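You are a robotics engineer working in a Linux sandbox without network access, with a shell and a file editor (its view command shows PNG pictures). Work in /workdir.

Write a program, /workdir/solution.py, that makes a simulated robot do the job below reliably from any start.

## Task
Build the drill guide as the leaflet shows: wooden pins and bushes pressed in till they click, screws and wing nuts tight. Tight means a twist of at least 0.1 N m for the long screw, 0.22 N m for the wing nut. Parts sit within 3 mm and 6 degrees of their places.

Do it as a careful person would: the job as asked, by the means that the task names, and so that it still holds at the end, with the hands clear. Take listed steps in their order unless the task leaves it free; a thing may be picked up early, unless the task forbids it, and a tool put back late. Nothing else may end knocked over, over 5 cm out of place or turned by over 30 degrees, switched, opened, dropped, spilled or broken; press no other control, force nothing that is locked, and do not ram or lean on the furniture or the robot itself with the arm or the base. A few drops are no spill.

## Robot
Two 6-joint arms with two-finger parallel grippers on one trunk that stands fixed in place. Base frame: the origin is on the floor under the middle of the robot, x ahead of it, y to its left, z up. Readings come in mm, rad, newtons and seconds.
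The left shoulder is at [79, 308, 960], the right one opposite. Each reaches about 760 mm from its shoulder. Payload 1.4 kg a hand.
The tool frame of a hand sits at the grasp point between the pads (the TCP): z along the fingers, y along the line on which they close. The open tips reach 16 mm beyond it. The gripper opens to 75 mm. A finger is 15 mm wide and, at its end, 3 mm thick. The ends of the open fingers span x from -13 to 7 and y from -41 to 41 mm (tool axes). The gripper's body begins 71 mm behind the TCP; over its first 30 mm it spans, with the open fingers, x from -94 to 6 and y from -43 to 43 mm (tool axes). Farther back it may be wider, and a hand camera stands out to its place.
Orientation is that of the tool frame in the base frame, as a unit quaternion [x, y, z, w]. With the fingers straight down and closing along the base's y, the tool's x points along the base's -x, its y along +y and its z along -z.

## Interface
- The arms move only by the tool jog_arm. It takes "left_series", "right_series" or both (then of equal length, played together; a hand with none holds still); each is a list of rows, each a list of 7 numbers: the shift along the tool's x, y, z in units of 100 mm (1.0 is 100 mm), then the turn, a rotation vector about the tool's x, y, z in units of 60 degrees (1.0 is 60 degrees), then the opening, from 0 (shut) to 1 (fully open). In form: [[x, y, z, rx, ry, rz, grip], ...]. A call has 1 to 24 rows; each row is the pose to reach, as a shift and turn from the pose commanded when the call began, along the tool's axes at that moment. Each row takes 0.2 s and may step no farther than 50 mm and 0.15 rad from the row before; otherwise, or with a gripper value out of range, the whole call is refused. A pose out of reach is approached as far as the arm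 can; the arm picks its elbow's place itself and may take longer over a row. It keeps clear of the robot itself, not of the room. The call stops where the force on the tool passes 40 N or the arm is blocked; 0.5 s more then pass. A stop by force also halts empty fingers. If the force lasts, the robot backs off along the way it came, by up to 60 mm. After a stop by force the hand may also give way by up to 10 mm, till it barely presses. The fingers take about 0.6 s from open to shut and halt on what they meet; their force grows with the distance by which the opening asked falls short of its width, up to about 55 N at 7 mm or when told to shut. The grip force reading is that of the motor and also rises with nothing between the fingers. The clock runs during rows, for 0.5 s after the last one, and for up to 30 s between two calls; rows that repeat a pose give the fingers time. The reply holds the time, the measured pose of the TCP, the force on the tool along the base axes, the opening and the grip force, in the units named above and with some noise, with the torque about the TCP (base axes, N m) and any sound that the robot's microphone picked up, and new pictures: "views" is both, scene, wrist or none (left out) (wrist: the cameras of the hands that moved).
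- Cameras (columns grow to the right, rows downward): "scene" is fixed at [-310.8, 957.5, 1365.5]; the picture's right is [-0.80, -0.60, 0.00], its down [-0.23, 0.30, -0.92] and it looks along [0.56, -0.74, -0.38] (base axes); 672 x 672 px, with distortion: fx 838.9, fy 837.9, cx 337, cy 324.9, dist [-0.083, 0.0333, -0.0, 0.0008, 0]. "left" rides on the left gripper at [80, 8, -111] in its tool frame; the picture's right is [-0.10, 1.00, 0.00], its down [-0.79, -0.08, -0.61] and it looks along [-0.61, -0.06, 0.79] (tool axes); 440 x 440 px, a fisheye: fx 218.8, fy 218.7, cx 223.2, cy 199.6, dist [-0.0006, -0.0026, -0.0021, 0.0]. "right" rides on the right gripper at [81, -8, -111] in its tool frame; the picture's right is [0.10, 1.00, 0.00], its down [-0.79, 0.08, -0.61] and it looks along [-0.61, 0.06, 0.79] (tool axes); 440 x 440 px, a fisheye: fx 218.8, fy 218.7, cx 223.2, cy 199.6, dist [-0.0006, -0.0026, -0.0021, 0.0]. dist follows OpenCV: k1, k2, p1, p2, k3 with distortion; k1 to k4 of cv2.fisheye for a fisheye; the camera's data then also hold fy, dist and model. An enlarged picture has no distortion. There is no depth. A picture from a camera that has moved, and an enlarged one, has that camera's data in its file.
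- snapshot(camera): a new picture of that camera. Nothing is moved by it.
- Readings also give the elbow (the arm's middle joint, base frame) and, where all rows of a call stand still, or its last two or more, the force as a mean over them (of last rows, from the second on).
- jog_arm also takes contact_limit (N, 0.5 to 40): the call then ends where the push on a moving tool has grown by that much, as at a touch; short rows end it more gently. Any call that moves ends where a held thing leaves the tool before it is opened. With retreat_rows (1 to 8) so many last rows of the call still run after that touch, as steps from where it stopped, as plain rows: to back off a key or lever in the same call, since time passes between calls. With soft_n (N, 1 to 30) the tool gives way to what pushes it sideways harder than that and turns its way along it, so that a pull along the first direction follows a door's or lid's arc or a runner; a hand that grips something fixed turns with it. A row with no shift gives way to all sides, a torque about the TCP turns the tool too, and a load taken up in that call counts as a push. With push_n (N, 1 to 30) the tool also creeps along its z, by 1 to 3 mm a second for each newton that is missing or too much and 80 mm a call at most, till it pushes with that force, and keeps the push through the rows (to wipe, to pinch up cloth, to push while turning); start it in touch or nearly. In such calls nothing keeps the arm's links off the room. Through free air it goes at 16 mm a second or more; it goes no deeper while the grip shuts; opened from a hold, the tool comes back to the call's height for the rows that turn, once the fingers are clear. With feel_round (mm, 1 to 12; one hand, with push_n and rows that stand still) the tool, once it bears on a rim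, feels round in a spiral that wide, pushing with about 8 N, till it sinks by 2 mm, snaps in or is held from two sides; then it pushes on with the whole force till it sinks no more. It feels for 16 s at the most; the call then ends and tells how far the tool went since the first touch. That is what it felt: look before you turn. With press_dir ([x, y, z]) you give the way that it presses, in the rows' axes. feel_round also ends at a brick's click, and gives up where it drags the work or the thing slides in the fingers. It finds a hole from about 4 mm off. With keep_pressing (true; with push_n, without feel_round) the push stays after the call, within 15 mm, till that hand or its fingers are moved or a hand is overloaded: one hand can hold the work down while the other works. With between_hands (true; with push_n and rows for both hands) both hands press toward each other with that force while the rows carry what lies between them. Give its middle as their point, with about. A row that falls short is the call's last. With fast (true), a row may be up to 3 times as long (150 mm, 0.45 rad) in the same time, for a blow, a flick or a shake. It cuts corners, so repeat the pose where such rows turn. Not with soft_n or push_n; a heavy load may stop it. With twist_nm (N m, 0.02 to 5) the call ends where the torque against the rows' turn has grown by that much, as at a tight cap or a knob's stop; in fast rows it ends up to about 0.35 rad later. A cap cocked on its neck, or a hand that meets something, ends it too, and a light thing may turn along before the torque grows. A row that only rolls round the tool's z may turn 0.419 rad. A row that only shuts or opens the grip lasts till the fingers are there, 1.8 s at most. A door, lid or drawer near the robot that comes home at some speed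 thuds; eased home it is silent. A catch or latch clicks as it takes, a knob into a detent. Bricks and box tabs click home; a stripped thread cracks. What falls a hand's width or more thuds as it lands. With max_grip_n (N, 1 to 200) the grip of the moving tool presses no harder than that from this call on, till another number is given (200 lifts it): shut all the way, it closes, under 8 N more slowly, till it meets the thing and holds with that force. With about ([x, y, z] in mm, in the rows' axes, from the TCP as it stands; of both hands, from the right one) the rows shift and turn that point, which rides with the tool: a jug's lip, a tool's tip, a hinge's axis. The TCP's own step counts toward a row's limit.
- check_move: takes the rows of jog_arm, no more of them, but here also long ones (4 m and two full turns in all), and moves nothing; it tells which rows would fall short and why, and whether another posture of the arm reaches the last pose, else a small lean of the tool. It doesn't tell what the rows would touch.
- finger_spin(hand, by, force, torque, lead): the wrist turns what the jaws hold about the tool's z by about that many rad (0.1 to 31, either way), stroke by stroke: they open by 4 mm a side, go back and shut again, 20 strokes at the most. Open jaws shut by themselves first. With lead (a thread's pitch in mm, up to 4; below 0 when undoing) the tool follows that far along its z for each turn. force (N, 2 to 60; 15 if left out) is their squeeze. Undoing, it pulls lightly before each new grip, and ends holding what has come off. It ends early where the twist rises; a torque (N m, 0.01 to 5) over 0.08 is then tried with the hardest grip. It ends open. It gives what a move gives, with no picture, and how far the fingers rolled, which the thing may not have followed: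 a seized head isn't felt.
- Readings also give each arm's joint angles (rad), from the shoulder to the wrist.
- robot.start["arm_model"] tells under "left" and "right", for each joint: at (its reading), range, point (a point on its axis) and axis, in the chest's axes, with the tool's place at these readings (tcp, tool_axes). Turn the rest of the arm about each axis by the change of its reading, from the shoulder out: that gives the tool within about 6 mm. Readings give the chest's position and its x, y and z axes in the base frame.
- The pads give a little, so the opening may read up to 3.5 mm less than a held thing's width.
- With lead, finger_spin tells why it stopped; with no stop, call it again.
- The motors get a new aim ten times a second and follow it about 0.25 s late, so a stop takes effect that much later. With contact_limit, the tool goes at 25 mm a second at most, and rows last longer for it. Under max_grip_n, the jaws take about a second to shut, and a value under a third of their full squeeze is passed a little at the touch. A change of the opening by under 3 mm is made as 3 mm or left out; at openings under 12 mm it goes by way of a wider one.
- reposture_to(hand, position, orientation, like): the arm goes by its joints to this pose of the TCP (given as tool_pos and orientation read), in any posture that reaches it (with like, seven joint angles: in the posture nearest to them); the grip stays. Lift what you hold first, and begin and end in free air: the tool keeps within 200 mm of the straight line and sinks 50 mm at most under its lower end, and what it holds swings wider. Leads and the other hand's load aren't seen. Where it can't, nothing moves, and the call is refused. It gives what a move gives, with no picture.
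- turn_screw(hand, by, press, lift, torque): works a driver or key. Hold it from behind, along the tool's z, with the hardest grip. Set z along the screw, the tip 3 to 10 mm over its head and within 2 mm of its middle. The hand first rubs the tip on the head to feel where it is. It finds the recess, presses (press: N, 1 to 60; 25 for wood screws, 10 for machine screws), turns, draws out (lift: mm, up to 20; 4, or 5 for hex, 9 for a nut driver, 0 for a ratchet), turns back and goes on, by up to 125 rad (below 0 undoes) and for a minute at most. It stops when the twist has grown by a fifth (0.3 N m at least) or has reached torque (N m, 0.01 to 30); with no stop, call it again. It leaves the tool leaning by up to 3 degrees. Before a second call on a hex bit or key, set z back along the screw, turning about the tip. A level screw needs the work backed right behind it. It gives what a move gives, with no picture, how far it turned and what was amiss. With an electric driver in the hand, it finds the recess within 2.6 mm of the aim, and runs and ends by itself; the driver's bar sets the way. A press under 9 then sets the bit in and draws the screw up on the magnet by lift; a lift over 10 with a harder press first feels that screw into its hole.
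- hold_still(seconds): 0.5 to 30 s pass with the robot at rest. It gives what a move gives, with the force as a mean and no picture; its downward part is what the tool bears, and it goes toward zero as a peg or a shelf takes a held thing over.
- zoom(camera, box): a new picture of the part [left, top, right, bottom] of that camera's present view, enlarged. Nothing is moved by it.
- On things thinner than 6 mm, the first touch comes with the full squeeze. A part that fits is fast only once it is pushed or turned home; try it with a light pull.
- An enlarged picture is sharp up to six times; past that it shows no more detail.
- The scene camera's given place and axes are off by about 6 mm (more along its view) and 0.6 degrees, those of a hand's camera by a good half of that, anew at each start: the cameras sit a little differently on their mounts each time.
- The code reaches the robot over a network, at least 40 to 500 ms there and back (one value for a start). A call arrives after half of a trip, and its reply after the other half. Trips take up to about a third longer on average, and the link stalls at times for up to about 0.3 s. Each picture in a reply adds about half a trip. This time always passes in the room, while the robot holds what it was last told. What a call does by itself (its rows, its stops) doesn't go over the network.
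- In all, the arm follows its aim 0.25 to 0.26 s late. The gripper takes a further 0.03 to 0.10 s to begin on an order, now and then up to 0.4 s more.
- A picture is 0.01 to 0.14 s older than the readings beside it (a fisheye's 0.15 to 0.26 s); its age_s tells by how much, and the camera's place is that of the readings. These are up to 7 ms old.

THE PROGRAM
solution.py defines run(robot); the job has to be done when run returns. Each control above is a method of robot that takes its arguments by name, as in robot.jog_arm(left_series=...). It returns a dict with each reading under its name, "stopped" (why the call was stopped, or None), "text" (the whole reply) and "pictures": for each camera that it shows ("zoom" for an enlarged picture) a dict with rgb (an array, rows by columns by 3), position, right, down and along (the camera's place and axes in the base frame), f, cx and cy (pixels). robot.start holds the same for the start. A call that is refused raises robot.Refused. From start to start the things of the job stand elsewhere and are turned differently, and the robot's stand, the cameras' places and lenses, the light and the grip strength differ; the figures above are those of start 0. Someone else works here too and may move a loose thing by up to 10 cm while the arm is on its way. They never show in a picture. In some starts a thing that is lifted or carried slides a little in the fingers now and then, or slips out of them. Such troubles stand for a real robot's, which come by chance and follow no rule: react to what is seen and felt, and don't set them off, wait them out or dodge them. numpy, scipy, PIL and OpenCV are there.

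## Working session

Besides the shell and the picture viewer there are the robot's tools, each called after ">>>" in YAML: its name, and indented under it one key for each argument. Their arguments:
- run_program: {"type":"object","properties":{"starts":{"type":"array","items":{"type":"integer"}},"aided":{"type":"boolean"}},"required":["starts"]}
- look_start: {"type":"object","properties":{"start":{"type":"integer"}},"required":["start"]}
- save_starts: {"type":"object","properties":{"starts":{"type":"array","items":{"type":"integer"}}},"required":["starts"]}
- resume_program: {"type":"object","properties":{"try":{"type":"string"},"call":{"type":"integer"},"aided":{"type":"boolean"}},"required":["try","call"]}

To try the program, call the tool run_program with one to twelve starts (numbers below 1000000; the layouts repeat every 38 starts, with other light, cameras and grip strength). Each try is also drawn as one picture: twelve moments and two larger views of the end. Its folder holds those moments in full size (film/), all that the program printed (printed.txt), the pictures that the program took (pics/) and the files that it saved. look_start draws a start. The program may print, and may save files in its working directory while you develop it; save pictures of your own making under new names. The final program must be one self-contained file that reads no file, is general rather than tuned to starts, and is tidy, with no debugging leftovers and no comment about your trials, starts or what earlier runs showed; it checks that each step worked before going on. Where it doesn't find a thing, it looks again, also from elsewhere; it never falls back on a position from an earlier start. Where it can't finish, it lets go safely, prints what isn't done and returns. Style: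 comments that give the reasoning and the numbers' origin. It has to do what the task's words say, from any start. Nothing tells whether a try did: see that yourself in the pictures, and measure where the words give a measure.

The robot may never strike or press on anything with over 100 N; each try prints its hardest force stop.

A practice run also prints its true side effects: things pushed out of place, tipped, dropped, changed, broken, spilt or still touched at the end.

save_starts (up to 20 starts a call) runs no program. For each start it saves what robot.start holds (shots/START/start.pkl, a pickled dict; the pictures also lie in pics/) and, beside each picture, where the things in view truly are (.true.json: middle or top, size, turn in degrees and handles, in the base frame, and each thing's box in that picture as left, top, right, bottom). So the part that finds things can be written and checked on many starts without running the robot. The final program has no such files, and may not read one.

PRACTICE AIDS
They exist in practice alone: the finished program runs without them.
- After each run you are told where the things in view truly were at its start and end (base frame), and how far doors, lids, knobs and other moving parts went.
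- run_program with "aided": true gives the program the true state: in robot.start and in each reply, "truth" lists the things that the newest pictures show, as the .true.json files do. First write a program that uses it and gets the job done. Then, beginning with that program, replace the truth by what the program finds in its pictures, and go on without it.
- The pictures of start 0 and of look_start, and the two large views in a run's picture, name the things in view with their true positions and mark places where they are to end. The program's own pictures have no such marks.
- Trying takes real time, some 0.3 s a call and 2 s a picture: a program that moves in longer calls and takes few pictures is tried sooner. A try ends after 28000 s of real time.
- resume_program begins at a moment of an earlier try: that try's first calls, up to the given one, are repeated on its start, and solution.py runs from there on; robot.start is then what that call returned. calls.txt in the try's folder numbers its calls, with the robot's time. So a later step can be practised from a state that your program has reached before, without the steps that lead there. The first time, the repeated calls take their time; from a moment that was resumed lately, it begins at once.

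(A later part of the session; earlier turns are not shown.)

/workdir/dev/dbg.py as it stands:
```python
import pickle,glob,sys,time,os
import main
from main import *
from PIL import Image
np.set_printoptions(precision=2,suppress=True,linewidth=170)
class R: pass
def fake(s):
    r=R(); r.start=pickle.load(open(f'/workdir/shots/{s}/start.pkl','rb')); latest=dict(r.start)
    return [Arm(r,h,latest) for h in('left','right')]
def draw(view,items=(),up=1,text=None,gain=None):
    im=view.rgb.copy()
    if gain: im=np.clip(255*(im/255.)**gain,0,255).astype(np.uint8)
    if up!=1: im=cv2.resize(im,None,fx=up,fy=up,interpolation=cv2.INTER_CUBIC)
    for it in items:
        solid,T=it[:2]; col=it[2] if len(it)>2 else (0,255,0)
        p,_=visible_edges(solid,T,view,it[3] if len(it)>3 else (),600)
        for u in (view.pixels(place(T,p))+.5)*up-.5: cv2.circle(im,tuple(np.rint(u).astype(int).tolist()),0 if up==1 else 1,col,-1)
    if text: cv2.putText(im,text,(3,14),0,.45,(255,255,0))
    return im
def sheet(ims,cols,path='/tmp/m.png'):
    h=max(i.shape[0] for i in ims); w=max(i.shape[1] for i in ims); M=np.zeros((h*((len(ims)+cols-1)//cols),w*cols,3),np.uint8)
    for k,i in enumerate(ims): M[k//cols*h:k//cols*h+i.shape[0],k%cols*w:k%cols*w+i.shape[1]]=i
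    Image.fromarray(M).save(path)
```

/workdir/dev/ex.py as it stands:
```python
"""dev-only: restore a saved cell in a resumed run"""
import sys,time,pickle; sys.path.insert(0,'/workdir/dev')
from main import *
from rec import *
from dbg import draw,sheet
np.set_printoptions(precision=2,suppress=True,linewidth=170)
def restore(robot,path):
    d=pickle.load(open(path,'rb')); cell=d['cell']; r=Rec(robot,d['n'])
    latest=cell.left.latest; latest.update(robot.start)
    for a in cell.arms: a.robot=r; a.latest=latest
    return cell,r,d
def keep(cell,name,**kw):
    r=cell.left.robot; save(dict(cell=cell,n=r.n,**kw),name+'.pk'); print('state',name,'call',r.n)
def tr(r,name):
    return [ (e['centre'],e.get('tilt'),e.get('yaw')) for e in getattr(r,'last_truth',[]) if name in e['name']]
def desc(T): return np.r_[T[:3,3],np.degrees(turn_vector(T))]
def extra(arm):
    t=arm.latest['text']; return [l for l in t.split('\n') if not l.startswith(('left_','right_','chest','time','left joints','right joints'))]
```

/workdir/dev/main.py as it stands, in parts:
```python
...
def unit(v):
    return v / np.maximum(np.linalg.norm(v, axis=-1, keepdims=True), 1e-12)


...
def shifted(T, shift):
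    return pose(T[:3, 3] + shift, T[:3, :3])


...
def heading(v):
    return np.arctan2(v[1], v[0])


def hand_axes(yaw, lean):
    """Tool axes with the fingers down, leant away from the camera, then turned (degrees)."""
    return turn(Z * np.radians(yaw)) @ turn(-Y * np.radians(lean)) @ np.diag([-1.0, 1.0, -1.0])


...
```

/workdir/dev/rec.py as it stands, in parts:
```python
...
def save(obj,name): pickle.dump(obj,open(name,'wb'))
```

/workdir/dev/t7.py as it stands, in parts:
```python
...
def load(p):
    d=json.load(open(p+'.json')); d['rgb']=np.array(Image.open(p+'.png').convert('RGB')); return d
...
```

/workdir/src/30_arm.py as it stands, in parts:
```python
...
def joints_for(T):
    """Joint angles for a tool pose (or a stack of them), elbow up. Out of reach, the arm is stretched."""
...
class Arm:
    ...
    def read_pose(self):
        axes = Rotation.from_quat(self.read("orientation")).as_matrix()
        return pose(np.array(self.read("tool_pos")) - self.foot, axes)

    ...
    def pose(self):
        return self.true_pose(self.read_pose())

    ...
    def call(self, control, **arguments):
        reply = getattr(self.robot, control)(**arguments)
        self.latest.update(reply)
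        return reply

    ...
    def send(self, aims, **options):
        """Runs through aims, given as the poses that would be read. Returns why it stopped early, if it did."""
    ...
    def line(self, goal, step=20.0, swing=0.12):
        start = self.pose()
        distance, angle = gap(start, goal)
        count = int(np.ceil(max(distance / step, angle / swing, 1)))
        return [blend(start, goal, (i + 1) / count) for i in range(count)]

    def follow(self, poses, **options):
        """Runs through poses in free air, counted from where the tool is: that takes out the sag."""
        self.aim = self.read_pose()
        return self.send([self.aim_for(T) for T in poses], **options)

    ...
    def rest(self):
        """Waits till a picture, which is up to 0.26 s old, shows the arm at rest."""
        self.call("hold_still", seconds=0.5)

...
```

View /workdir/runs/025_start1/m.png

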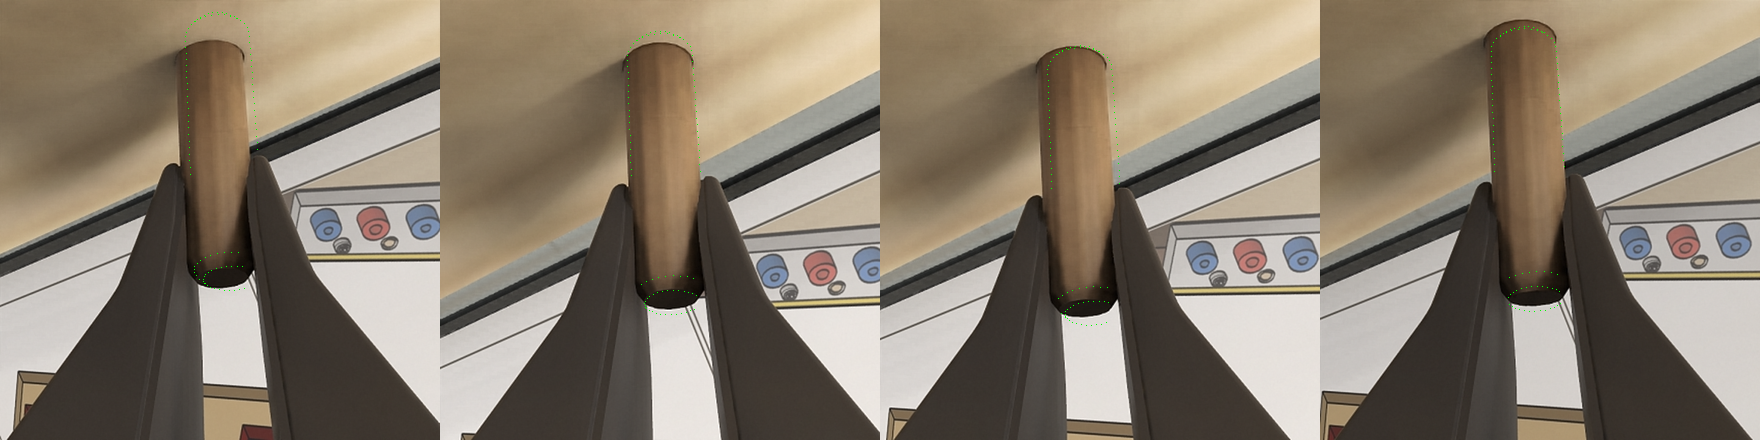

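```bash
cd /workdir && cut -c1-260 runs/025_start1/log.txt | head -40
```

```text
125 hold_still r n=0  {'seconds': 0.5} -> t=169.6 p=[289.7, -303.4, 980.7] F=[1.0, 0.5, -0.2] T=[-0.01, -0.02, 0.01] w=74.9/0.1 {}
126 jog_arm l n=1 [-3.2, 0.1, -6.1, -0.0, 0.0, 0.0, 0.0] {} -> t=170.4 p=[504.3, -62.7, 810.0] F=[-6.1, 5.3, -3.1] T=[-0.03, -0.05, -0.07] w=8.9/54.9 {"left joints allow a turn about the tool's z of": [2.094, -1.92]}
127 jog_arm l n=1 [-5.5, 0.8, -4.7, -0.1, -0.7, -0.2, 0.0] {} -> t=171.2 p=[509.1, -64.9, 821.7] F=[-4.9, 3.0, -0.4] T=[-0.06, -0.07, -0.02] w=8.9/55.2 {"left joints allow a turn about the tool's z of": [2.094, -1.92]}
128 jog_arm l n=1 [4.2, -0.3, 3.7, -0.1, 0.5, 0.2, 0.0] {} -> t=172.1 p=[507.2, -63.3, 816.7] F=[5.4, -4.0, -0.1] T=[0.04, 0.04, -0.01] w=8.9/54.6 {"left joints allow a turn about the tool's z of": [2.094, -1.92]}
129 jog_arm l n=1 [1.7, -0.5, 4.9, -0.0, -0.1, 0.1, 0.0] {} -> t=173.0 p=[506.9, -63.9, 812.7] F=[-8.0, 6.3, 1.5] T=[-0.03, -0.01, -0.03] w=8.9/55.3 {"left joints allow a turn about the tool's z of": [2.094, -1.92]}
130 jog_arm l n=1 [0.1, 0.2, 1.2, -0.1, -0.0, 0.2, 0.0] {} -> t=173.9 p=[507.5, -63.3, 809.9] F=[3.7, -2.5, 1.3] T=[-0.02, 0.06, 0.01] w=8.9/55.1 {"left joints allow a turn about the tool's z of": [2.094, -1.92]}
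131 jog_arm l n=1 [-0.9, -0.7, -1.4, -0.1, 0.0, -0.2, 0.0] {} -> t=174.9 p=[508.7, -63.3, 814.5] F=[-12.6, 10.4, 0.0] T=[-0.03, -0.09, 0.08] w=8.9/55.0 {"left joints allow a turn about the tool's z of": [2.094, -1.92]}
132 jog_arm l n=1 [1.9, -1.4, 2.4, 0.3, 0.2, 0.1, 0.0] {} -> t=175.8 p=[508.3, -64.9, 813.5] F=[2.8, -2.1, 0.5] T=[0.05, 0.05, 0.0] w=8.9/55.0 {"left joints allow a turn about the tool's z of": [2.094, -1.92]}
133 jog_arm l n=1 [2.0, 0.2, 1.2, 0.1, 0.4, 0.1, 0.0] {} -> t=176.6 p=[507.5, -65.4, 812.9] F=[-0.1, 1.1, 0.3] T=[-0.03, -0.03, 0.03] w=8.9/54.9 {"left joints allow a turn about the tool's z of": [2.094, -1.92]}
134 hold_still r n=0  {'seconds': 0.5} -> t=177.7 p=[289.7, -303.4, 980.7] F=[0.4, 0.5, 0.6] T=[-0.01, -0.01, -0.02] w=74.9/0.0 {}
135 jog_arm l n=2 [0.0, 0.0, 0.0, 0.0, 0.0, 0.0, 0.0] {'push_n': 10, 'feel_round': 4, 'press_dir': [0.41413915301604276, -0.002640556919105367, 0.9102097502215144]} -> t=197.1 p=[507.7, -65.0, 796.1] F=[-9.4, 8.4, 11.6] T=[0.05, 0.0, -0.11] w=8.9/54.6 {"left j
136 zoom l
137 reposture_to l n=0  {'hand': 'left', 'position': [507.7, -65.0, 796.1], 'orientation': [0.3, 0.916, -0.076, 0.256]} -> t=198.2 p=[508.9, -65.1, 798.9] F=[7.0, -6.3, 0.7] T=[0.13, 0.14, -0.03] w=8.9/54.8 {}
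138 hold_still r n=0  {'seconds': 0.5} -> t=199.3 p=[289.6, -303.5, 980.8] F=[0.6, 0.6, -0.4] T=[0.0, -0.05, 0.02] w=74.9/0.0 {}
139 jog_arm l n=8 [-10.6, 0.4, -19.3, -0.0, 0.0, 0.0, 0.0] {} -> t=201.5 p=[502.9, -61.6, 800.1] F=[-0.7, 0.0, -4.4] T=[-0.1, -0.12, 0.02] w=8.9/55.2 {"left joints allow a turn about the tool's z of": [2.094, -1.92]}
140 hold_still r n=0  {'seconds': 0.5} -> t=202.7 p=[289.5, -303.5, 980.8] F=[0.4, -0.8, -0.1] T=[0.03, -0.04, 0.01] w=74.9/0.0 {}
141 jog_arm l n=1 [-14.1, 2.4, -11.2, 0.5, 4.2, -0.3, 0.0] {} -> t=203.6 p=[504.3, -62.2, 812.1] F=[-12.4, 10.6, -4.6] T=[-0.09, -0.31, 0.03] w=8.9/55.1 {"left joints allow a turn about the tool's z of": [2.094, -1.92]}
142 jog_arm l n=1 [-6.6, 1.9, -2.0, 0.5, -1.1, -0.4, 0.0] {} -> t=204.4 p=[507.1, -62.2, 813.1] F=[5.8, -6.4, -5.2] T=[0.1, -0.17, -0.12] w=8.9/54.9 {"left joints allow a turn about the tool's z of": [2.094, -1.92]}
143 jog_arm l n=1 [-4.1, 0.2, -2.0, 0.1, -1.0, -0.6, 0.0] {} -> t=205.2 p=[507.5, -62.0, 813.1] F=[13.3, -11.1, -5.8] T=[0.04, -0.05, -0.08] w=8.9/54.5 {"left joints allow a turn about the tool's z of": [2.094, -1.92]}
144 jog_arm l n=1 [-3.9, -0.2, -2.1, 0.1, -0.9, -0.4, 0.0] {} -> t=206.1 p=[508.2, -61.8, 815.0] F=[-5.6, 4.4, -5.8] T=[0.06, -0.2, -0.03] w=8.9/55.4 {"left joints allow a turn about the tool's z of": [2.094, -1.92]}
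145 jog_arm l n=1 [-2.7, -0.8, -0.5, -0.3, -0.7, -0.1, 0.0] {} -> t=206.9 p=[509.0, -62.0, 815.2] F=[-6.2, 5.6, -6.2] T=[0.01, -0.18, -0.11] w=8.9/54.9 {"left joints allow a turn about the tool's z of": [2.094, -1.92]}
146 jog_arm l n=1 [-0.0, -1.1, 4.0, -0.2, -0.4, 0.1, 0.0] {} -> t=208.0 p=[513.2, -64.0, 818.5] F=[12.7, -10.0, -4.7] T=[0.1, -0.08, -0.15] w=8.9/55.0 {"left joints allow a turn about the tool's z of": [2.094, -1.92]}
147 jog_arm l n=1 [5.6, -1.9, 4.9, -0.2, 0.7, 0.3, 0.0] {} -> t=208.9 p=[512.5, -63.5, 813.3] F=[4.0, -4.0, -6.0] T=[0.0, -0.12, 0.0] w=8.9/54.5 {"left joints allow a turn about the tool's z of": [2.094, -1.92]}
148 jog_arm l n=1 [2.6, -1.9, 0.6, 0.2, 0.5, 0.8, 0.0] {} -> t=209.7 p=[511.1, -65.0, 810.6] F=[6.7, -4.1, -4.7] T=[-0.02, -0.08, -0.03] w=8.9/55.1 {"left joints allow a turn about the tool's z of": [2.094, -1.92]}
149 jog_arm l n=1 [1.1, 0.1, -1.7, 0.2, 0.6, 0.6, 0.0] {} -> t=210.6 p=[510.9, -64.9, 810.8] F=[3.1, -2.1, -5.3] T=[-0.04, -0.12, 0.07] w=8.9/55.2 {"left joints allow a turn about the tool's z of": [2.094, -1.92]}
150 jog_arm l n=1 [1.0, 0.1, -1.4, 0.2, 0.6, 0.2, 0.0] {} -> t=211.4 p=[509.9, -64.8, 813.5] F=[-3.8, 3.0, -5.6] T=[-0.1, -0.2, 0.09] w=8.9/54.8 {"left joints allow a turn about the tool's z of": [2.094, -1.92]}
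151 hold_still r n=0  {'seconds': 0.5} -> t=212.5 p=[289.5, -303.5, 980.9] F=[0.9, 0.4, -0.2] T=[0.0, 0.01, 0.01] w=74.9/0.1 {}
152 jog_arm l n=2 [0.0, 0.0, 0.0, 0.0, 0.0, 0.0, 0.0] {'push_n': 10, 'feel_round': 4, 'press_dir': [0.4122300220737538, -0.0024326349507132034, 0.9110765561621421]} -> t=231.8 p=[509.4, -64.8, 799.5] F=[0.4, -0.6, 6.2] T=[0.14, 0.16, 0.06] w=8.9/55.1 {"left jo
153 zoom l
154 reposture_to l n=0  {'hand': 'left', 'position': [509.4, -64.8, 799.5], 'orientation': [0.309, 0.923, -0.066, 0.22]} -> t=232.8 p=[509.8, -63.6, 800.6] F=[6.8, -7.3, -0.4] T=[0.01, 0.06, -0.03] w=8.9/55.0 {}
155 hold_still r n=0  {'seconds': 0.5} -> t=234.0 p=[289.4, -303.5, 980.9] F=[-0.1, 1.1, 0.6] T=[0.0, -0.01, 0.03] w=74.9/0.1 {}
156 jog_arm l n=8 [-8.9, 0.4, -20.1, -0.0, 0.0, 0.0, 0.0] {} -> t=236.2 p=[502.8, -60.1, 802.0] F=[-11.4, 8.9, -5.2] T=[-0.11, -0.27, 0.09] w=8.9/55.1 {"left joints allow a turn about the tool's z of": [2.094, -2.094]}
157 hold_still r n=0  {'seconds': 0.5} -> t=237.3 p=[289.4, -303.6, 980.9] F=[1.1, -0.1, -0.3] T=[-0.01, -0.02, 0.01] w=74.9/0.1 {}
158 jog_arm l n=1 [-13.2, -3.2, -10.0, 0.1, -0.5, -0.8, 0.0] {} -> t=238.4 p=[503.0, -61.5, 813.5] F=[8.8, -7.9, -4.6] T=[0.0, -0.03, -0.07] w=8.9/55.0 {"left joints allow a turn about the tool's z of": [2.094, -1.92]}
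159 jog_arm l n=1 [-7.2, -1.8, -0.3, 0.2, -1.7, -0.9, 0.0] {} -> t=239.2 p=[504.1, -63.0, 812.6] F=[-13.5, 12.2, -5.4] T=[-0.04, -0.18, -0.1] w=8.9/55.1 {"left joints allow a turn about the tool's z of": [2.094, -1.92]}
160 jog_arm l n=1 [-5.9, -1.2, -1.9, 0.3, -1.6, -0.6, 0.0] {} -> t=240.0 p=[506.1, -64.7, 811.8] F=[-4.7, 3.6, -4.7] T=[0.07, -0.12, -0.1] w=8.9/55.4 {"left joints allow a turn about the tool's z of": [2.094, -1.92]}
161 jog_arm l n=1 [-3.8, -1.1, -3.6, 0.6, -0.8, -0.2, 0.0] {} -> t=240.9 p=[506.2, -64.4, 813.1] F=[-0.9, 1.1, -6.2] T=[0.13, -0.1, -0.03] w=8.9/54.6 {"left joints allow a turn about the tool's z of": [2.094, -1.92]}
162 jog_arm l n=1 [-3.4, -1.4, -2.3, 0.4, -0.2, -0.1, 0.0] {} -> t=241.7 p=[507.9, -66.0, 818.6] F=[-6.0, 5.0, -6.7] T=[0.1, -0.13, -0.08] w=8.9/55.0 {"left joints allow a turn about the tool's z of": [2.094, -1.92]}
163 jog_arm l n=1 [3.0, -1.2, 6.3, 0.2, 0.1, 0.1, 0.0] {} -> t=242.6 p=[509.1, -69.1, 819.8] F=[10.9, -8.4, -4.1] T=[0.14, -0.04, -0.15] w=8.9/54.8 {"left joints allow a turn about the tool's z of": [2.094, -1.92]}
164 jog_arm l n=1 [6.1, 0.7, 6.1, 0.0, 0.9, 0.1, 0.0] {} -> t=243.4 p=[510.6, -69.3, 814.7] F=[-2.8, 2.4, -4.1] T=[0.08, -0.17, 0.01] w=8.9/55.6 {"left joints allow a turn about the tool's z of": [2.094, -1.92]}
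```

```bash
cd /workdir && cat > solution.py <<'EOF'
import sys; sys.path.insert(0,'/workdir/dev')
from ex import *
def run(robot):
    cell,r,d=restore(robot,'/workdir/runs/015_start1/a.pk'); arm=cell.left; ims=[]; arm.aim=arm.read_pose()
    arm.follow(arm.line(shifted(arm.pose(),Z*40),8)); arm.rest()
    P0=arm.read_pose(); rad=unit(P0[:3,3]*(1,1,0)); B=np.array([rad,np.cross(Z,rad),Z]); rng=np.random.default_rng(0)
    def err(A): return np.r_[B@(arm.read_pose()[:3,3]-A[:3,3]),np.degrees(joints_for(arm.read_pose())-joints_for(A))]
    def repo(A):
        t=arm.latest['time']; w=time.time(); arm.call('reposture_to',hand='left',position=(A[:3,3]+arm.foot).tolist(),orientation=Rotation.from_matrix(A[:3,:3]).as_quat().tolist()); arm.aim=A
        e=err(A); dt=arm.latest['time']-t; arm.rest(); print('repo',e[:3],err(A),round(dt,1),round(time.time()-w,1))
    D=[(0,0,0),(0,0,10),(0,0,0),(0,0,10),(0,0,0),(0,0,-1),(0,0,-2),(0,0,-3),(1,0,-3),(2,0,-3),(3,0,-3),(3,1,-3),(3,2,-3),(0,0,0)]
    for dd in D: print(dd,end=' '); repo(shifted(P0,np.array(dd)@B))
    for tag,opt in (('jog',{}),('contact',dict(contact_limit=30))):
      for dd in D[:11]:
        A=shifted(P0,np.array(dd)@B); t=arm.latest['time']; s=arm.send([A],**opt); e=err(A); dt=arm.latest['time']-t; arm.rest(); print(dd,tag,e[:3],err(A),round(dt,1),s or '')
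EOF
```

```text
(no output)
```

>>> resume_program:
  try: "015_start1"
  call: 124

```text
start 1: the program ran to its end; ended at 244 s after 74 calls; force stops 0; side effects: jig dowel2 is still touched; picture: runs/026_start1/film.png
truly, at the start (base frame, mm): guide fence middle [355.0, -112.0, 752.0], turned -90.0 degrees; bush plate middle [285.0, -112.0, 748.0], turned -90.0 degrees; stop block middle [263.0, -304.0, 752.0], turned 74.0 degrees; wide washer middle [375.0, -362.0, 753.0], turned -90.0 degrees; stop block middle [256.0, -367.0, 752.0], turned 109.0 degrees; wide washer middle [375.0, -422.0, 753.0], turned -90.0 degrees; index pin middle [286.0, 70.0, 762.0], turned 119.0 degrees; blue drill bush middle [235.0, 220.0, 752.0], turned -147.0 degrees; red drill bush middle [265.0, 158.0, 752.0], turned 107.0 degrees; blue drill bush middle [332.0, 207.0, 753.0], turned -84.0 degrees; red drill bush middle [465.0, 236.0, 752.0], turned 31.0 degrees; blue drill bush middle [237.0, 305.0, 752.0], turned 131.0 degrees; red drill bush middle [379.0, 158.0, 752.0], turned 106.0 degrees; blue drill bush middle [230.0, 162.0, 752.0], turned 78.0 degrees; locating pin middle [425.0, 288.0, 764.0], turned -90.0 degrees; long screw middle [260.0, 34.0, 746.0], turned -19.0 degrees
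truly, at the end (base frame, mm): guide fence middle [355.0, -112.0, 752.0], turned -90.0 degrees; bush plate middle [285.0, -112.0, 748.0], turned -90.0 degrees; stop block middle [263.0, -304.0, 752.0], turned 74.0 degrees; wide washer middle [375.0, -362.0, 753.0], turned -90.0 degrees; stop block middle [256.0, -367.0, 752.0], turned 109.0 degrees; wide washer middle [375.0, -422.0, 753.0], turned -90.0 degrees; index pin middle [286.0, 70.0, 762.0], turned 119.0 degrees; blue drill bush middle [235.0, 220.0, 752.0], turned -147.0 degrees; red drill bush middle [265.0, 158.0, 752.0], turned 107.0 degrees; blue drill bush middle [332.0, 207.0, 753.0], turned -84.0 degrees; red drill bush middle [465.0, 236.0, 752.0], turned 31.0 degrees; blue drill bush middle [237.0, 305.0, 752.0], turned 131.0 degrees; red drill bush middle [379.0, 158.0, 752.0], turned 106.0 degrees; blue drill bush middle [230.0, 162.0, 752.0], turned 78.0 degrees; locating pin middle [425.0, 288.0, 764.0], turned -90.0 degrees; long screw middle [260.0, 34.0, 746.0], turned -19.0 degrees
2   1.8   0.02 -0.55  0.76 -0.56  0.01  0.02] 0.9 1.7
(3, 1, -3) repo [ 0.63 -0.23  1.8 ] [ 0.57 -0.16  1.8  -0.01 -0.24  0.13 -0.14 -0.02 -0.01] 0.9 1.8
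(3, 2, -3) repo [ 0.42 -0.5   2.1 ] [ 0.5  -0.44  2.2  -0.05 -0.6   0.77 -0.53  0.06 -0.14] 0.8 2.1
(0, 0, 0) repo [-1.97  0.2  -6.1 ] [-2.16  0.43 -7.    0.04  0.77 -0.13  0.26  0.03 -0.04] 0.9 2.3
(0, 0, 0) jog [-2.16  0.43 -7.  ] [-2.16  0.43 -6.9   0.06  0.4   0.61 -0.26 -0.04 -0.03] 0.9 
(0, 0, 10) jog [-2.41  0.1  -6.5 ] [-2.35  0.67 -6.6   0.07 -0.22  1.8  -0.95 -0.01  0.02] 0.8 
(0, 0, 0) jog [-2.21  1.29 -2.3 ] [-2.02  1.06 -2.6   0.12 -0.37  1.23 -0.49 -0.04 -0.04] 0.8 
(0, 0, 10) jog [-2.02  1.06 -5.1 ] [-2.02  1.06 -5.    0.1  -0.91  2.85 -1.68 -0.01  0.06] 0.9 
(0, 0, 0) jog [-2.49  2.1  -2.2 ] [-2.68  0.91 -2.8   0.08 -0.38  1.27 -0.36  0.02  0.04] 0.8 
(0, 0, -1) jog [-2.27  0.73 -1.6 ] [-2.27  0.73 -1.4   0.08 -0.46  1.12 -0.29 -0.04  0.03] 1.0 
(0, 0, -2) jog [-2.13 -0.71 -2.3 ] [-1.81  0.33 -1.9   0.03 -0.44  1.24 -0.52  0.02 -0.01] 0.9 
(0, 0, -3) jog [-1.67 -0.33 -1.4 ] [-1.55  0.16 -1.1  -0.   -0.52  1.22 -0.54  0.07 -0.03] 1.0 
(1, 0, -3) jog [-0.97 -0.36  1.5 ] [-0.82 -0.37  1.6  -0.06 -1.    1.64 -0.86  0.13 -0.14] 0.9 
(2, 0, -3) jog [-0.52 -0.08  2.  ] [-0.44 -0.02  2.   -0.01 -1.15  1.89 -1.09  0.02  0.  ] 0.9 
(3, 0, -3) jog [ 0.11 -0.17  2.  ] [ 0.11 -0.17  2.1  -0.02 -0.85  1.28 -0.79  0.03 -0.01] 0.8 
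(0, 0, 0) contact [-0.13  0.16 -3.9 ] [-0.13  0.16 -4.1   0.01  0.49 -0.1  -0.12  0.03 -0.02] 0.8 
(0, 0, 10) contact [-0.26  0.95 -0.9 ] [-0.12  0.94 -0.6   0.1  -0.09  0.3  -0.2  -0.01 -0.05] 1.1 
(0, 0, 0) contact [-0.16  0.51  1.8 ] [-0.16  0.51  1.8   0.07  0.31 -1.05  0.86 -0.06  0.02] 1.1 
(0, 0, 10) contact [-0.76  0.93 -2.7 ] [-0.62  0.92 -2.7   0.09  0.18  0.19 -0.1  -0.01  0.05] 1.0 
(0, 0, 0) contact [-1.72  1.95 -4.2 ] [-2.38  0.38 -5.3   0.04 -0.01  1.08 -0.44 -0.   -0.01] 1.2 
(0, 0, -1) contact [-2.38  0.38 -4.4 ] [-2.38  0.38 -4.3   0.04  0.03  0.78 -0.18 -0.   -0.01] 0.8 
(0, 0, -2) contact [-1.67  0.31 -3.2 ] [-1.67  0.31 -3.2   0.02  0.22  0.18  0.13  0.05 -0.01] 0.8 
(0, 0, -3) contact [-1.26  0.91 -3.  ] [-1.32  0.99 -3.1   0.11  0.07  0.47 -0.17 -0.06  0.06] 0.9 
(1, 0, -3) contact [-2.22  1.97 -3.  ] [-1.53  0.34 -1.6   0.03 -0.29  0.87 -0.31  0.02 -0.01] 0.9 
(2, 0, -3) contact [0.39 0.4  2.2 ] [ 0.53  0.38  2.4   0.05 -0.24 -0.01  0.   -0.04  0.04] 0.8 
(3, 0, -3) contact [-0.04  0.48  2.3 ] [-0.04  0.48  2.5   0.06 -0.63  0.74 -0.36 -0.05  0.05] 0.8
```

```bash
cd /workdir && head -16 runs/026_start1/printed.txt
```

```text
(0, 0, 0) repo [-0.1   0.44  0.2 ] [-0.22  0.59  0.    0.06 -0.14  0.27 -0.14 -0.03  0.06] 0.8 1.8
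(0, 0, 10) repo [0.23 0.19 0.7 ] [ 0.23  0.19  0.9   0.01 -0.08 -0.02 -0.01  0.04  0.02] 0.8 1.7
(0, 0, 0) repo [-0.6   0.42  0.4 ] [-0.67  0.35  0.6   0.03  0.32 -0.83  0.78  0.02 -0.01] 0.8 2.0
(0, 0, 10) repo [-0.2  -0.55  0.1 ] [ 0.12  0.49  0.7   0.04 -0.18  0.22 -0.15  0.02  0.04] 0.9 2.2
(0, 0, 0) repo [-1.07  1.32 -1.6 ] [-0.83  0.23 -1.5   0.03  0.42 -0.56  0.52 -0.02 -0.02] 0.9 1.8
(0, 0, -1) repo [-1.75  0.25 -3.  ] [-1.75  0.25 -3.1   0.05  0.07  0.46 -0.05 -0.07 -0.01] 0.8 2.0
(0, 0, -2) repo [-1.6   0.38 -2.1 ] [-1.6   0.38 -2.    0.06  0.19 -0.04  0.32 -0.07  0.  ] 0.8 1.7
(0, 0, -3) repo [-0.65  0.63 -2.2 ] [-0.67  0.35 -2.3   0.03  0.22  0.03  0.02  0.02 -0.01] 0.9 1.7
(1, 0, -3) repo [-0.05  0.26  0.8 ] [ 0.09  0.24  1.    0.01 -0.18  0.16 -0.08  0.03  0.02] 0.8 2.3
(2, 0, -3) repo [0.15 0.21 1.6 ] [ 0.22  0.13  1.7   0.01 -0.76  1.19 -0.78  0.01  0.02] 0.8 1.6
(3, 0, -3) repo [0.51 0.28 1.6 ] [ 0.57  0.2   1.8   0.02 -0.55  0.76 -0.56  0.01  0.02] 0.9 1.7
(3, 1, -3) repo [ 0.63 -0.23  1.8 ] [ 0.57 -0.16  1.8  -0.01 -0.24  0.13 -0.14 -0.02 -0.01] 0.9 1.8
(3, 2, -3) repo [ 0.42 -0.5   2.1 ] [ 0.5  -0.44  2.2  -0.05 -0.6   0.77 -0.53  0.06 -0.14] 0.8 2.1
(0, 0, 0) repo [-1.97  0.2  -6.1 ] [-2.16  0.43 -7.    0.04  0.77 -0.13  0.26  0.03 -0.04] 0.9 2.3
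(0, 0, 0) jog [-2.16  0.43 -7.  ] [-2.16  0.43 -6.9   0.06  0.4   0.61 -0.26 -0.04 -0.03] 0.9 
(0, 0, 10) jog [-2.41  0.1  -6.5 ] [-2.35  0.67 -6.6   0.07 -0.22  1.8  -0.95 -0.01  0.02] 0.8 
```

```bash
cd /workdir && cat > solution.py <<'EOF'
import sys; sys.path.insert(0,'/workdir/dev')
from ex import *
def run(robot):
    cell,r,d=restore(robot,'/workdir/runs/015_start1/a.pk'); arm=cell.left; ims=[]; arm.aim=arm.read_pose()
    arm.follow(arm.line(shifted(arm.pose(),Z*40),8)); arm.rest()
    P0=arm.read_pose(); rad=unit(P0[:3,3]*(1,1,0)); B=np.array([rad,np.cross(Z,rad),Z]); yaw=np.degrees(heading(rad)); L=[]
    def repo(A):
        arm.call('reposture_to',hand='left',position=(A[:3,3]+arm.foot).tolist(),orientation=Rotation.from_matrix(A[:3,:3]).as_quat().tolist()); arm.aim=A
    D=[(0,0,10),(0,0,0),(0,0,10),(0,0,0),(0,0,-1),(0,0,-2),(1,0,-2),(2,0,-2),(3,0,-2),(3,1,-2),(3,2,-2),(2,2,-2),(1,1,-2),(0,0,-2),(-1,-1,-2),(-1,-1,-1),(-1,-1,0)]
    for R,lean in ((530,35),(530,24),(530,15),(480,24),(480,15),(430,15),(430,0),(350,0)):
        P=pose(rad*R+Z*(845-960),hand_axes(yaw,lean)); repo(P); E=[]
        for dd in D:
            A=shifted(P,np.array(dd)@B); arm.send([A]*4); E.append(B@(arm.read_pose()[:3,3]-A[:3,3])); L.append((R,lean,A,dict((k,v) for k,v in arm.latest.items() if k.startswith('left_'))))
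        E=np.array(E); print(R,lean,'bend',np.degrees(joints_for(P)[2]+np.arctan2(245,60)).round(),'mean',E.mean(0),'sd',E.std(0)); print(' r',E[:,0].round(1)); print(' t',E[:,1].round(1)); print(' z',E[:,2].round(1))
    save(L,'L.pk')
EOF
```

```text
(no output)
```

>>> resume_program:
  try: "015_start1"
  call: 124

```text
start 1: the program ran to its end; ended at 376 s after 146 calls; force stops 0; side effects: jig dowel2 is still touched; picture: runs/027_start1/film.png
truly, at the start (base frame, mm): guide fence middle [355.0, -112.0, 752.0], turned -90.0 degrees; bush plate middle [285.0, -112.0, 748.0], turned -90.0 degrees; stop block middle [263.0, -304.0, 752.0], turned 74.0 degrees; wide washer middle [375.0, -362.0, 753.0], turned -90.0 degrees; stop block middle [256.0, -367.0, 752.0], turned 109.0 degrees; wide washer middle [375.0, -422.0, 753.0], turned -90.0 degrees; index pin middle [286.0, 70.0, 762.0], turned 119.0 degrees; blue drill bush middle [235.0, 220.0, 752.0], turned -147.0 degrees; red drill bush middle [265.0, 158.0, 752.0], turned 107.0 degrees; blue drill bush middle [332.0, 207.0, 753.0], turned -84.0 degrees; red drill bush middle [465.0, 236.0, 752.0], turned 31.0 degrees; blue drill bush middle [237.0, 305.0, 752.0], turned 131.0 degrees; red drill bush middle [379.0, 158.0, 752.0], turned 106.0 degrees; blue drill bush middle [230.0, 162.0, 752.0], turned 78.0 degrees; locating pin middle [425.0, 288.0, 764.0], turned -90.0 degrees; long screw middle [260.0, 34.0, 746.0], turned -19.0 degrees
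truly, at the end (base frame, mm): guide fence middle [355.0, -112.0, 752.0], turned -90.0 degrees; bush plate middle [285.0, -112.0, 748.0], turned -90.0 degrees; stop block middle [263.0, -304.0, 752.0], turned 74.0 degrees; wide washer middle [375.0, -362.0, 753.0], turned -90.0 degrees; stop block middle [256.0, -367.0, 752.0], turned 109.0 degrees; wide washer middle [375.0, -422.0, 753.0], turned -90.0 degrees; index pin middle [286.0, 70.0, 762.0], turned 119.0 degrees; blue drill bush middle [235.0, 220.0, 752.0], turned -147.0 degrees; red drill bush middle [265.0, 158.0, 752.0], turned 107.0 degrees; blue drill bush middle [332.0, 207.0, 753.0], turned -84.0 degrees; red drill bush middle [465.0, 236.0, 752.0], turned 31.0 degrees; blue drill bush middle [237.0, 305.0, 752.0], turned 131.0 degrees; red drill bush middle [379.0, 158.0, 752.0], turned 106.0 degrees; blue drill bush middle [230.0, 162.0, 752.0], turned 78.0 degrees; locating pin middle [425.0, 288.0, 764.0], turned -90.0 degrees; long screw middle [260.0, 34.0, 746.0], turned -19.0 degrees

 t [ 0.6  0.9  1.6  1.3  1.   0.8  0.5  0.4  0.2 -0.3 -1.  -0.7  0.1  1.1  1.5  1.3  1.2]
 z [-6.2  1.9 -7.6  2.4  3.5  3.8  3.7  0.8  0.3  0.6  1.   1.1  1.1 -1.6 -4.  -5.  -5.3]
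530 24 bend 50.0 mean [-0.46  0.68  0.54] sd [1.05 0.45 3.29]
 r [-0.6  0.5 -2.6  0.2  0.1  0.1 -0.9 -1.3 -1.1 -0.5  0.5  0.9  1.9 -0.7 -1.7 -1.2 -1.1]
 t [ 0.7  1.   0.4  0.9  0.8  0.9  0.9  0.9  1.   0.3 -0.6 -0.1  0.9  1.   1.3  0.7  0.7]
 z [-1.4  4.7 -3.8  4.3  5.3  3.4  3.4  2.   1.8  1.7  1.6  1.1  1.1 -3.4 -3.9 -4.  -4.8]
530 15 bend 22.0 mean [-0.51  0.04 -1.38] sd [1.   0.45 2.7 ]
 r [-0.5  1.   0.5 -1.9 -2.1 -1.8  0.4  0.1  0.5  0.5  0.9 -1.4 -1.4 -0.4 -1.2 -1.3 -0.6]
 t [ 0.   0.2  0.5  0.2  0.7  0.4 -0.1  0.2  0.1 -0.4 -0.6 -0.8 -0.9  0.1  0.3  0.1  0.6]
 z [ 0.5  2.3  0.2 -4.5 -4.2 -3.4  1.3  2.5  1.1  1.2  2.  -2.9 -3.5 -3.5 -3.9 -4.9 -3.8]
480 24 bend 71.0 mean [-0.51  0.22  0.24] sd [0.86 0.65 2.93]
 r [-1.7  0.1 -1.8  0.7  0.7  0.7 -0.6 -1.6 -1.4 -0.4 -0.4  0.5  0.2 -0.3 -1.2 -1.1 -1. ]
 t [ 0.5  0.  -0.4 -0.3  0.   0.   0.4  0.3  0.4 -0.3 -0.8 -0.7 -0.   0.8  1.4  1.1  1.5]
 z [-4.1  2.7 -5.1  3.3  3.6  4.5  3.   2.1  1.2  1.5  1.5  1.3 -0.5 -1.9 -2.3 -2.9 -3.8]
480 15 bend 55.0 mean [0.18 0.25 0.63] sd [1.03 0.42 2.74]
 r [-2.1  1.9  1.1  1.3  1.1  1.4  0.4 -1.4 -0.1  0.1  0.2  1.1  0.  -0.  -0.6 -0.5 -0.8]
 t [ 0.7 -0.3  0.1  0.4  0.7  0.1  0.1 -0.   0.   0.2 -0.2 -0.3 -0.1  0.4  0.7  0.9  1.1]
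 z [-4.   3.8 -0.9  3.8  3.6  4.3  4.2  1.6  1.   1.4  1.4  1.4 -0.6 -1.4 -2.1 -3.  -3.8]
430 15 bend 75.0 mean [-0.5   0.37  0.42] sd [0.98 0.37 2.59]
 r [-1.   1.7 -1.3  1.   0.1  0.6 -0.6 -1.5 -1.2 -1.2 -1.2 -0.1  0.9 -0.6 -1.3 -1.3 -1.5]
 t [ 0.2  0.1  0.4  0.5  0.3  0.3  0.3  0.2  1.   0.3 -0.5 -0.1  0.2  0.6  0.8  1.   0.8]
 z [-4.1  3.5 -4.   3.   2.4  3.1  3.1  2.5  1.2  1.3  1.3  1.3  1.3 -0.7 -1.9 -2.8 -3.4]
430 0 bend 48.0 mean [-0.02  0.27 -0.19] sd [0.89 0.5  2.13]
 r [-0.1  0.4 -0.5 -0.1 -0.1 -0.  -0.5  0.4  1.1  1.   1.1  1.9 -0.7 -0.4 -1.2 -1.2 -1.4]
 t [ 0.4  0.6  0.6  1.2  1.1  0.4  0.2 -0.   0.4  0.2 -0.8 -0.6 -0.1 -0.2  0.5  0.5  0.5]
 z [-1.7  2.2 -2.6  1.3  2.2  1.7  1.2  1.8  1.2  1.2  1.2  1.  -1.3 -2.3 -2.5 -3.5 -4.3]
350 0 bend 80.0 mean [ 0.54 -0.37  0.87] sd [1.59 0.63 2.72]
 r [-1.1  2.8 -1.2  3.2  3.1  1.6  0.3 -0.7 -1.7 -1.4 -1.4 -0.3  1.3  1.8  1.3  0.8  0.7]
 t [ 0.  -0.5 -0.8 -1.  -0.9 -0.5 -0.4 -0.4 -0.4 -0.9 -1.2 -1.2 -0.3  0.   1.2  0.5  0.5]
 z [-3.   3.8 -4.1  4.3  5.2  4.1  2.9  2.9  1.7  0.9  0.9  0.9  0.6 -0.4 -0.9 -2.  -3. ]
```

```bash
cd /workdir/dev && cat > /tmp/a.py <<'EOF'
import sys; sys.path.insert(0,'/workdir/dev')
from ex import *
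L=pickle.load(open('/workdir/runs/027_start1/L.pk','rb'))
prev=None
for R,lean,A,rd in L:
    if (R,lean) not in((530,24),(480,15),(350,0)): continue
    qa=np.degrees(joints_for(A)); qm=np.degrees(np.delete(rd['left_joint angles'],2))
    P=pose(np.array(rd['left_tool_pos'])-(60,300,960),Rotation.from_quat(rd['left_orientation']).as_matrix()); qi=np.degrees(joints_for(P))
    if prev is None or prev[0]!=(R,lean): print(R,lean,qm,qi)
    else: print((qa-prev[1])[:4],'| dq',(qi-prev[2])[:4],'| lead',(qa-qi),rd['left_contact_force'])
    prev=((R,lean),qa,qi)
EOF
python /tmp/a.py
```

```text
530 24 [39.08 49.9  62.68 43.2  90.13 -0.11] [-39.13  49.99 -27.37  43.28   0.09   0.1 ]
[ 0.    0.47  1.46 -1.92] | dq [ 0.06  0.05  0.9  -1.34] | lead [-0.1   0.65 -0.21  0.06  0.03 -0.13] [0.6, 0.0, 1.0]
[ 0.   -0.47 -1.46  1.92] | dq [-0.1  -0.09 -0.36  1.22] | lead [-0.    0.27 -1.3   0.76 -0.11 -0.02] [-1.7, 0.9, -1.6]
[ 0.    0.47  1.46 -1.92] | dq [ 0.05  0.07  0.48 -1.28] | lead [-0.06  0.67 -0.33  0.12 -0.09 -0.11] [0.0, -0.3, 0.9]
[ 0.    0.05  0.14 -0.19] | dq [-0.01 -0.02  0.04 -0.02] | lead [-0.05  0.74 -0.23 -0.05 -0.09 -0.11] [-0.6, -1.2, 1.5]
[ 0.    0.05  0.14 -0.19] | dq [ 0.02  0.24  0.2  -0.34] | lead [-0.07  0.55 -0.3   0.1  -0.05 -0.12] [-0.7, 0.3, 1.0]
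[ 0.    0.28 -0.51  0.23] | dq [0. 0. 0. 0.] | lead [-0.07  0.83 -0.81  0.33 -0.05 -0.12] [-0.6, 0.6, 0.2]
[ 0.    0.28 -0.52  0.23] | dq [-0.02  0.41 -0.45  0.19] | lead [-0.05  0.7  -0.87  0.38 -0.13 -0.11] [-3.3, 1.6, 0.3]
[ 0.    0.29 -0.52  0.24] | dq [ 0.03  0.19 -0.27 -0.06] | lead [-0.08  0.8  -1.12  0.68 -0.04 -0.13] [-2.8, 2.0, 1.1]
[ 0.11  0.   -0.    0.  ] | dq [ 0.04  0.17 -0.28  0.1 ] | lead [-0.01  0.63 -0.84  0.58 -0.09  0.04] [-2.1, 1.5, 0.2]
[ 0.11  0.   -0.    0.  ] | dq [ 0.    0.29 -0.5   0.22] | lead [ 0.1   0.34 -0.34  0.36 -0.14  0.14] [-2.8, 1.9, -0.3]
[ 0.   -0.29  0.52 -0.24] | dq [ 0.06 -0.16  0.41 -0.25] | lead [ 0.04  0.22 -0.23  0.37 -0.12  0.09] [0.4, -1.8, 0.1]
[-0.11 -0.28  0.52 -0.24] | dq [0. 0. 0. 0.] | lead [-0.07 -0.07  0.29  0.14 -0.07 -0.01] [1.4, -0.4, 0.7]
[-0.11 -0.28  0.51 -0.23] | dq [-0.09  0.07  0.74 -0.05] | lead [-0.09 -0.42  0.06 -0.04 -0.06  0.04] [2.2, -1.8, -0.1]
[-0.11 -0.28  0.51 -0.23] | dq [-0.11 -0.38  0.79 -0.28] | lead [-0.1  -0.31 -0.22  0.01 -0.1  -0.12] [2.2, -1.5, -0.3]
[ 0.   -0.05 -0.14  0.19] | dq [-0.06 -0.18  0.18 -0.25] | lead [-0.04 -0.18 -0.53  0.44 -0.09 -0.06] [1.5, -0.6, -0.3]
[ 0.   -0.05 -0.14  0.19] | dq [ 0.01  0.01 -0.07  0.05] | lead [-0.05 -0.24 -0.6   0.57 -0.09 -0.06] [1.0, -1.2, -0.4]
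480 15 [39.08 46.58 67.9  50.88 90.13  0.  ] [-39.12  46.55 -22.05  50.8    0.11  -0.01]
[ 0.    0.5   1.42 -1.92] | dq [-0.13  0.33 -0.01 -1.06] | lead [ 0.08  0.21  0.47 -0.22 -0.15  0.06] [0.7, -0.3, 0.5]
[ 0.   -0.5  -1.42  1.92] | dq [ 0.09 -0.08 -1.12  1.53] | lead [-0.01 -0.22  0.17  0.17 -0.   -0.08] [-2.6, 1.2, -0.7]
[ 0.    0.5   1.42 -1.92] | dq [ 0.06  0.14  0.99 -1.28] | lead [-0.07  0.15  0.59 -0.48  0.07 -0.03] [-0.2, -0.3, 1.2]
[ 0.    0.05  0.13 -0.19] | dq [ 0.04 -0.    0.29 -0.28] | lead [-0.1   0.21  0.44 -0.38  0.08 -0.06] [-0.2, -0.1, 0.5]
[ 0.    0.06  0.13 -0.19] | dq [-0.09 -0.01  0.09 -0.19] | lead [-0.02  0.27  0.49 -0.38  0.02  0.02] [0.5, 0.2, 0.7]
[ 0.    0.26 -0.46  0.2 ] | dq [ 0.    0.01  0.01 -0.02] | lead [-0.02  0.52  0.01 -0.16  0.02  0.02] [-0.7, 0.3, 0.6]
[ 0.    0.26 -0.47  0.21] | dq [-0.07  0.25  0.14 -0.09] | lead [ 0.05  0.54 -0.6   0.14 -0.14  0.06] [-2.8, 1.1, -0.8]
[ 0.    0.26 -0.47  0.21] | dq [ 0.03  0.47 -0.69  0.07] | lead [ 0.02  0.33 -0.38  0.28 -0.06  0.04] [-2.6, 2.5, -1.1]
[ 0.12  0.   -0.    0.  ] | dq [ 0.1   0.07 -0.22  0.19] | lead [ 0.03  0.26 -0.16  0.09 -0.17  0.04] [-0.3, -0.6, 0.5]
[ 0.12  0.   -0.    0.  ] | dq [ 0.11 -0.03  0.05 -0.06] | lead [ 0.05  0.29 -0.21  0.15 -0.07  0.07] [-1.3, 0.0, 0.4]
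[ 0.   -0.26  0.47 -0.21] | dq [-0.01 -0.02  0.04 -0.02] | lead [ 0.05  0.04  0.23 -0.04 -0.07  0.08] [0.4, -1.0, 0.4]
[-0.12 -0.26  0.47 -0.21] | dq [-0.13  0.01  0.42 -0.03] | lead [ 0.07 -0.22  0.28 -0.22 -0.16 -0.03] [0.5, -0.5, 0.4]
[-0.12 -0.26  0.47 -0.2 ] | dq [-0.05 -0.11  0.37 -0.15] | lead [-0.   -0.38  0.37 -0.28 -0.09 -0.2 ] [3.0, -2.1, -0.1]
[-0.12 -0.26  0.46 -0.2 ] | dq [-0.08 -0.25  0.6  -0.25] | lead [-0.05 -0.39  0.23 -0.24 -0.04 -0.24] [2.3, -0.8, -0.6]
[ 0.   -0.06 -0.13  0.19] | dq [ 0.02  0.02 -0.06  0.04] | lead [-0.07 -0.46  0.15 -0.09 -0.03 -0.26] [0.8, -0.5, -0.6]
[ 0.   -0.06 -0.13  0.19] | dq [ 0.03  0.04 -0.12  0.19] | lead [-0.1  -0.55  0.14 -0.09  0.01 -0.29] [0.9, -0.1, -0.5]
350 0 [39.19 32.03 93.11 55.41 90.01  0.  ] [-39.14  32.01   3.12  55.34  -0.05   0.01]
[ 0.    0.82  1.14 -1.96] | dq [-0.12  0.2   0.29 -1.43] | lead [ 0.09  0.18  0.73 -0.44 -0.05  0.1 ] [-0.5, -0.6, 1.5]
[ 0.   -0.82 -1.14  1.96] | dq [-0.03  0.01 -0.32  1.4 ] | lead [ 0.12 -0.65 -0.09  0.12 -0.02  0.14] [0.1, 0.9, -1.2]
[ 0.    0.82  1.14 -1.96] | dq [ 0.01 -0.01  0.19 -1.31] | lead [ 0.11  0.18  0.86 -0.53  0.06  0.13] [0.2, 0.2, 0.8]
[ 0.    0.09  0.11 -0.19] | dq [ 0.01 -0.    0.03 -0.03] | lead [ 0.1   0.27  0.94 -0.7   0.06  0.11] [-0.8, 0.5, 1.1]
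[ 0.    0.09  0.11 -0.19] | dq [ 0.04  0.11  0.38 -0.24] | lead [ 0.06  0.25  0.66 -0.65  0.03  0.08] [0.6, 1.1, -0.8]
[-0.    0.2  -0.33  0.12] | dq [ 0.    0.26 -0.08  0.07] | lead [ 0.06  0.19  0.41 -0.6   0.    0.07] [-1.0, 0.9, -0.1]
[ 0.    0.2  -0.33  0.13] | dq [0. 0. 0. 0.] | lead [ 0.06  0.39  0.09 -0.48  0.    0.07] [-0.5, 1.1, 0.6]
[-0.    0.2  -0.33  0.13] | dq [-0.01  0.34 -0.2   0.12] | lead [ 0.07  0.26 -0.05 -0.47 -0.03  0.09] [-1.5, 1.1, -0.7]
[ 0.14  0.   -0.    0.  ] | dq [ 0.09  0.24 -0.16  0.04] | lead [ 0.12  0.02  0.12 -0.5   0.01  0.14] [-1.9, 1.0, 0.2]
[ 0.14  0.   -0.    0.  ] | dq [ 0.09 -0.    0.   -0.  ] | lead [ 0.17  0.02  0.12 -0.5   0.01  0.19] [-1.5, 1.3, 0.4]
[ 0.   -0.2   0.33 -0.13] | dq [-0.01 -0.08  0.11 -0.14] | lead [ 0.18 -0.1   0.33 -0.49 -0.03  0.2 ] [-1.2, 0.7, -0.5]
[-0.14 -0.2   0.33 -0.13] | dq [ 0.01  0.02  0.02 -0.18] | lead [ 0.03 -0.32  0.64 -0.43  0.04  0.04] [-0.5, 0.1, 1.3]
[-0.15 -0.2   0.33 -0.12] | dq [-0.11 -0.01  0.27 -0.26] | lead [-0.01 -0.51  0.7  -0.3   0.04 -0.1 ] [1.3, -0.6, 1.1]
[-0.15 -0.2   0.33 -0.12] | dq [ 0.01 -0.14  0.37 -0.09] | lead [-0.16 -0.57  0.65 -0.33 -0.03 -0.15] [1.3, -1.1, -0.6]
[ 0.   -0.09 -0.11  0.19] | dq [-0.09  0.01  0.03  0.07] | lead [-0.07 -0.67  0.51 -0.21  0.01 -0.16] [2.4, -0.6, 0.2]
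[ 0.   -0.09 -0.11  0.19] | dq [-0.01 -0.02  0.03 -0.01] | lead [-0.06 -0.74  0.38 -0.    0.01 -0.15] [2.3, -1.4, -0.2]
```

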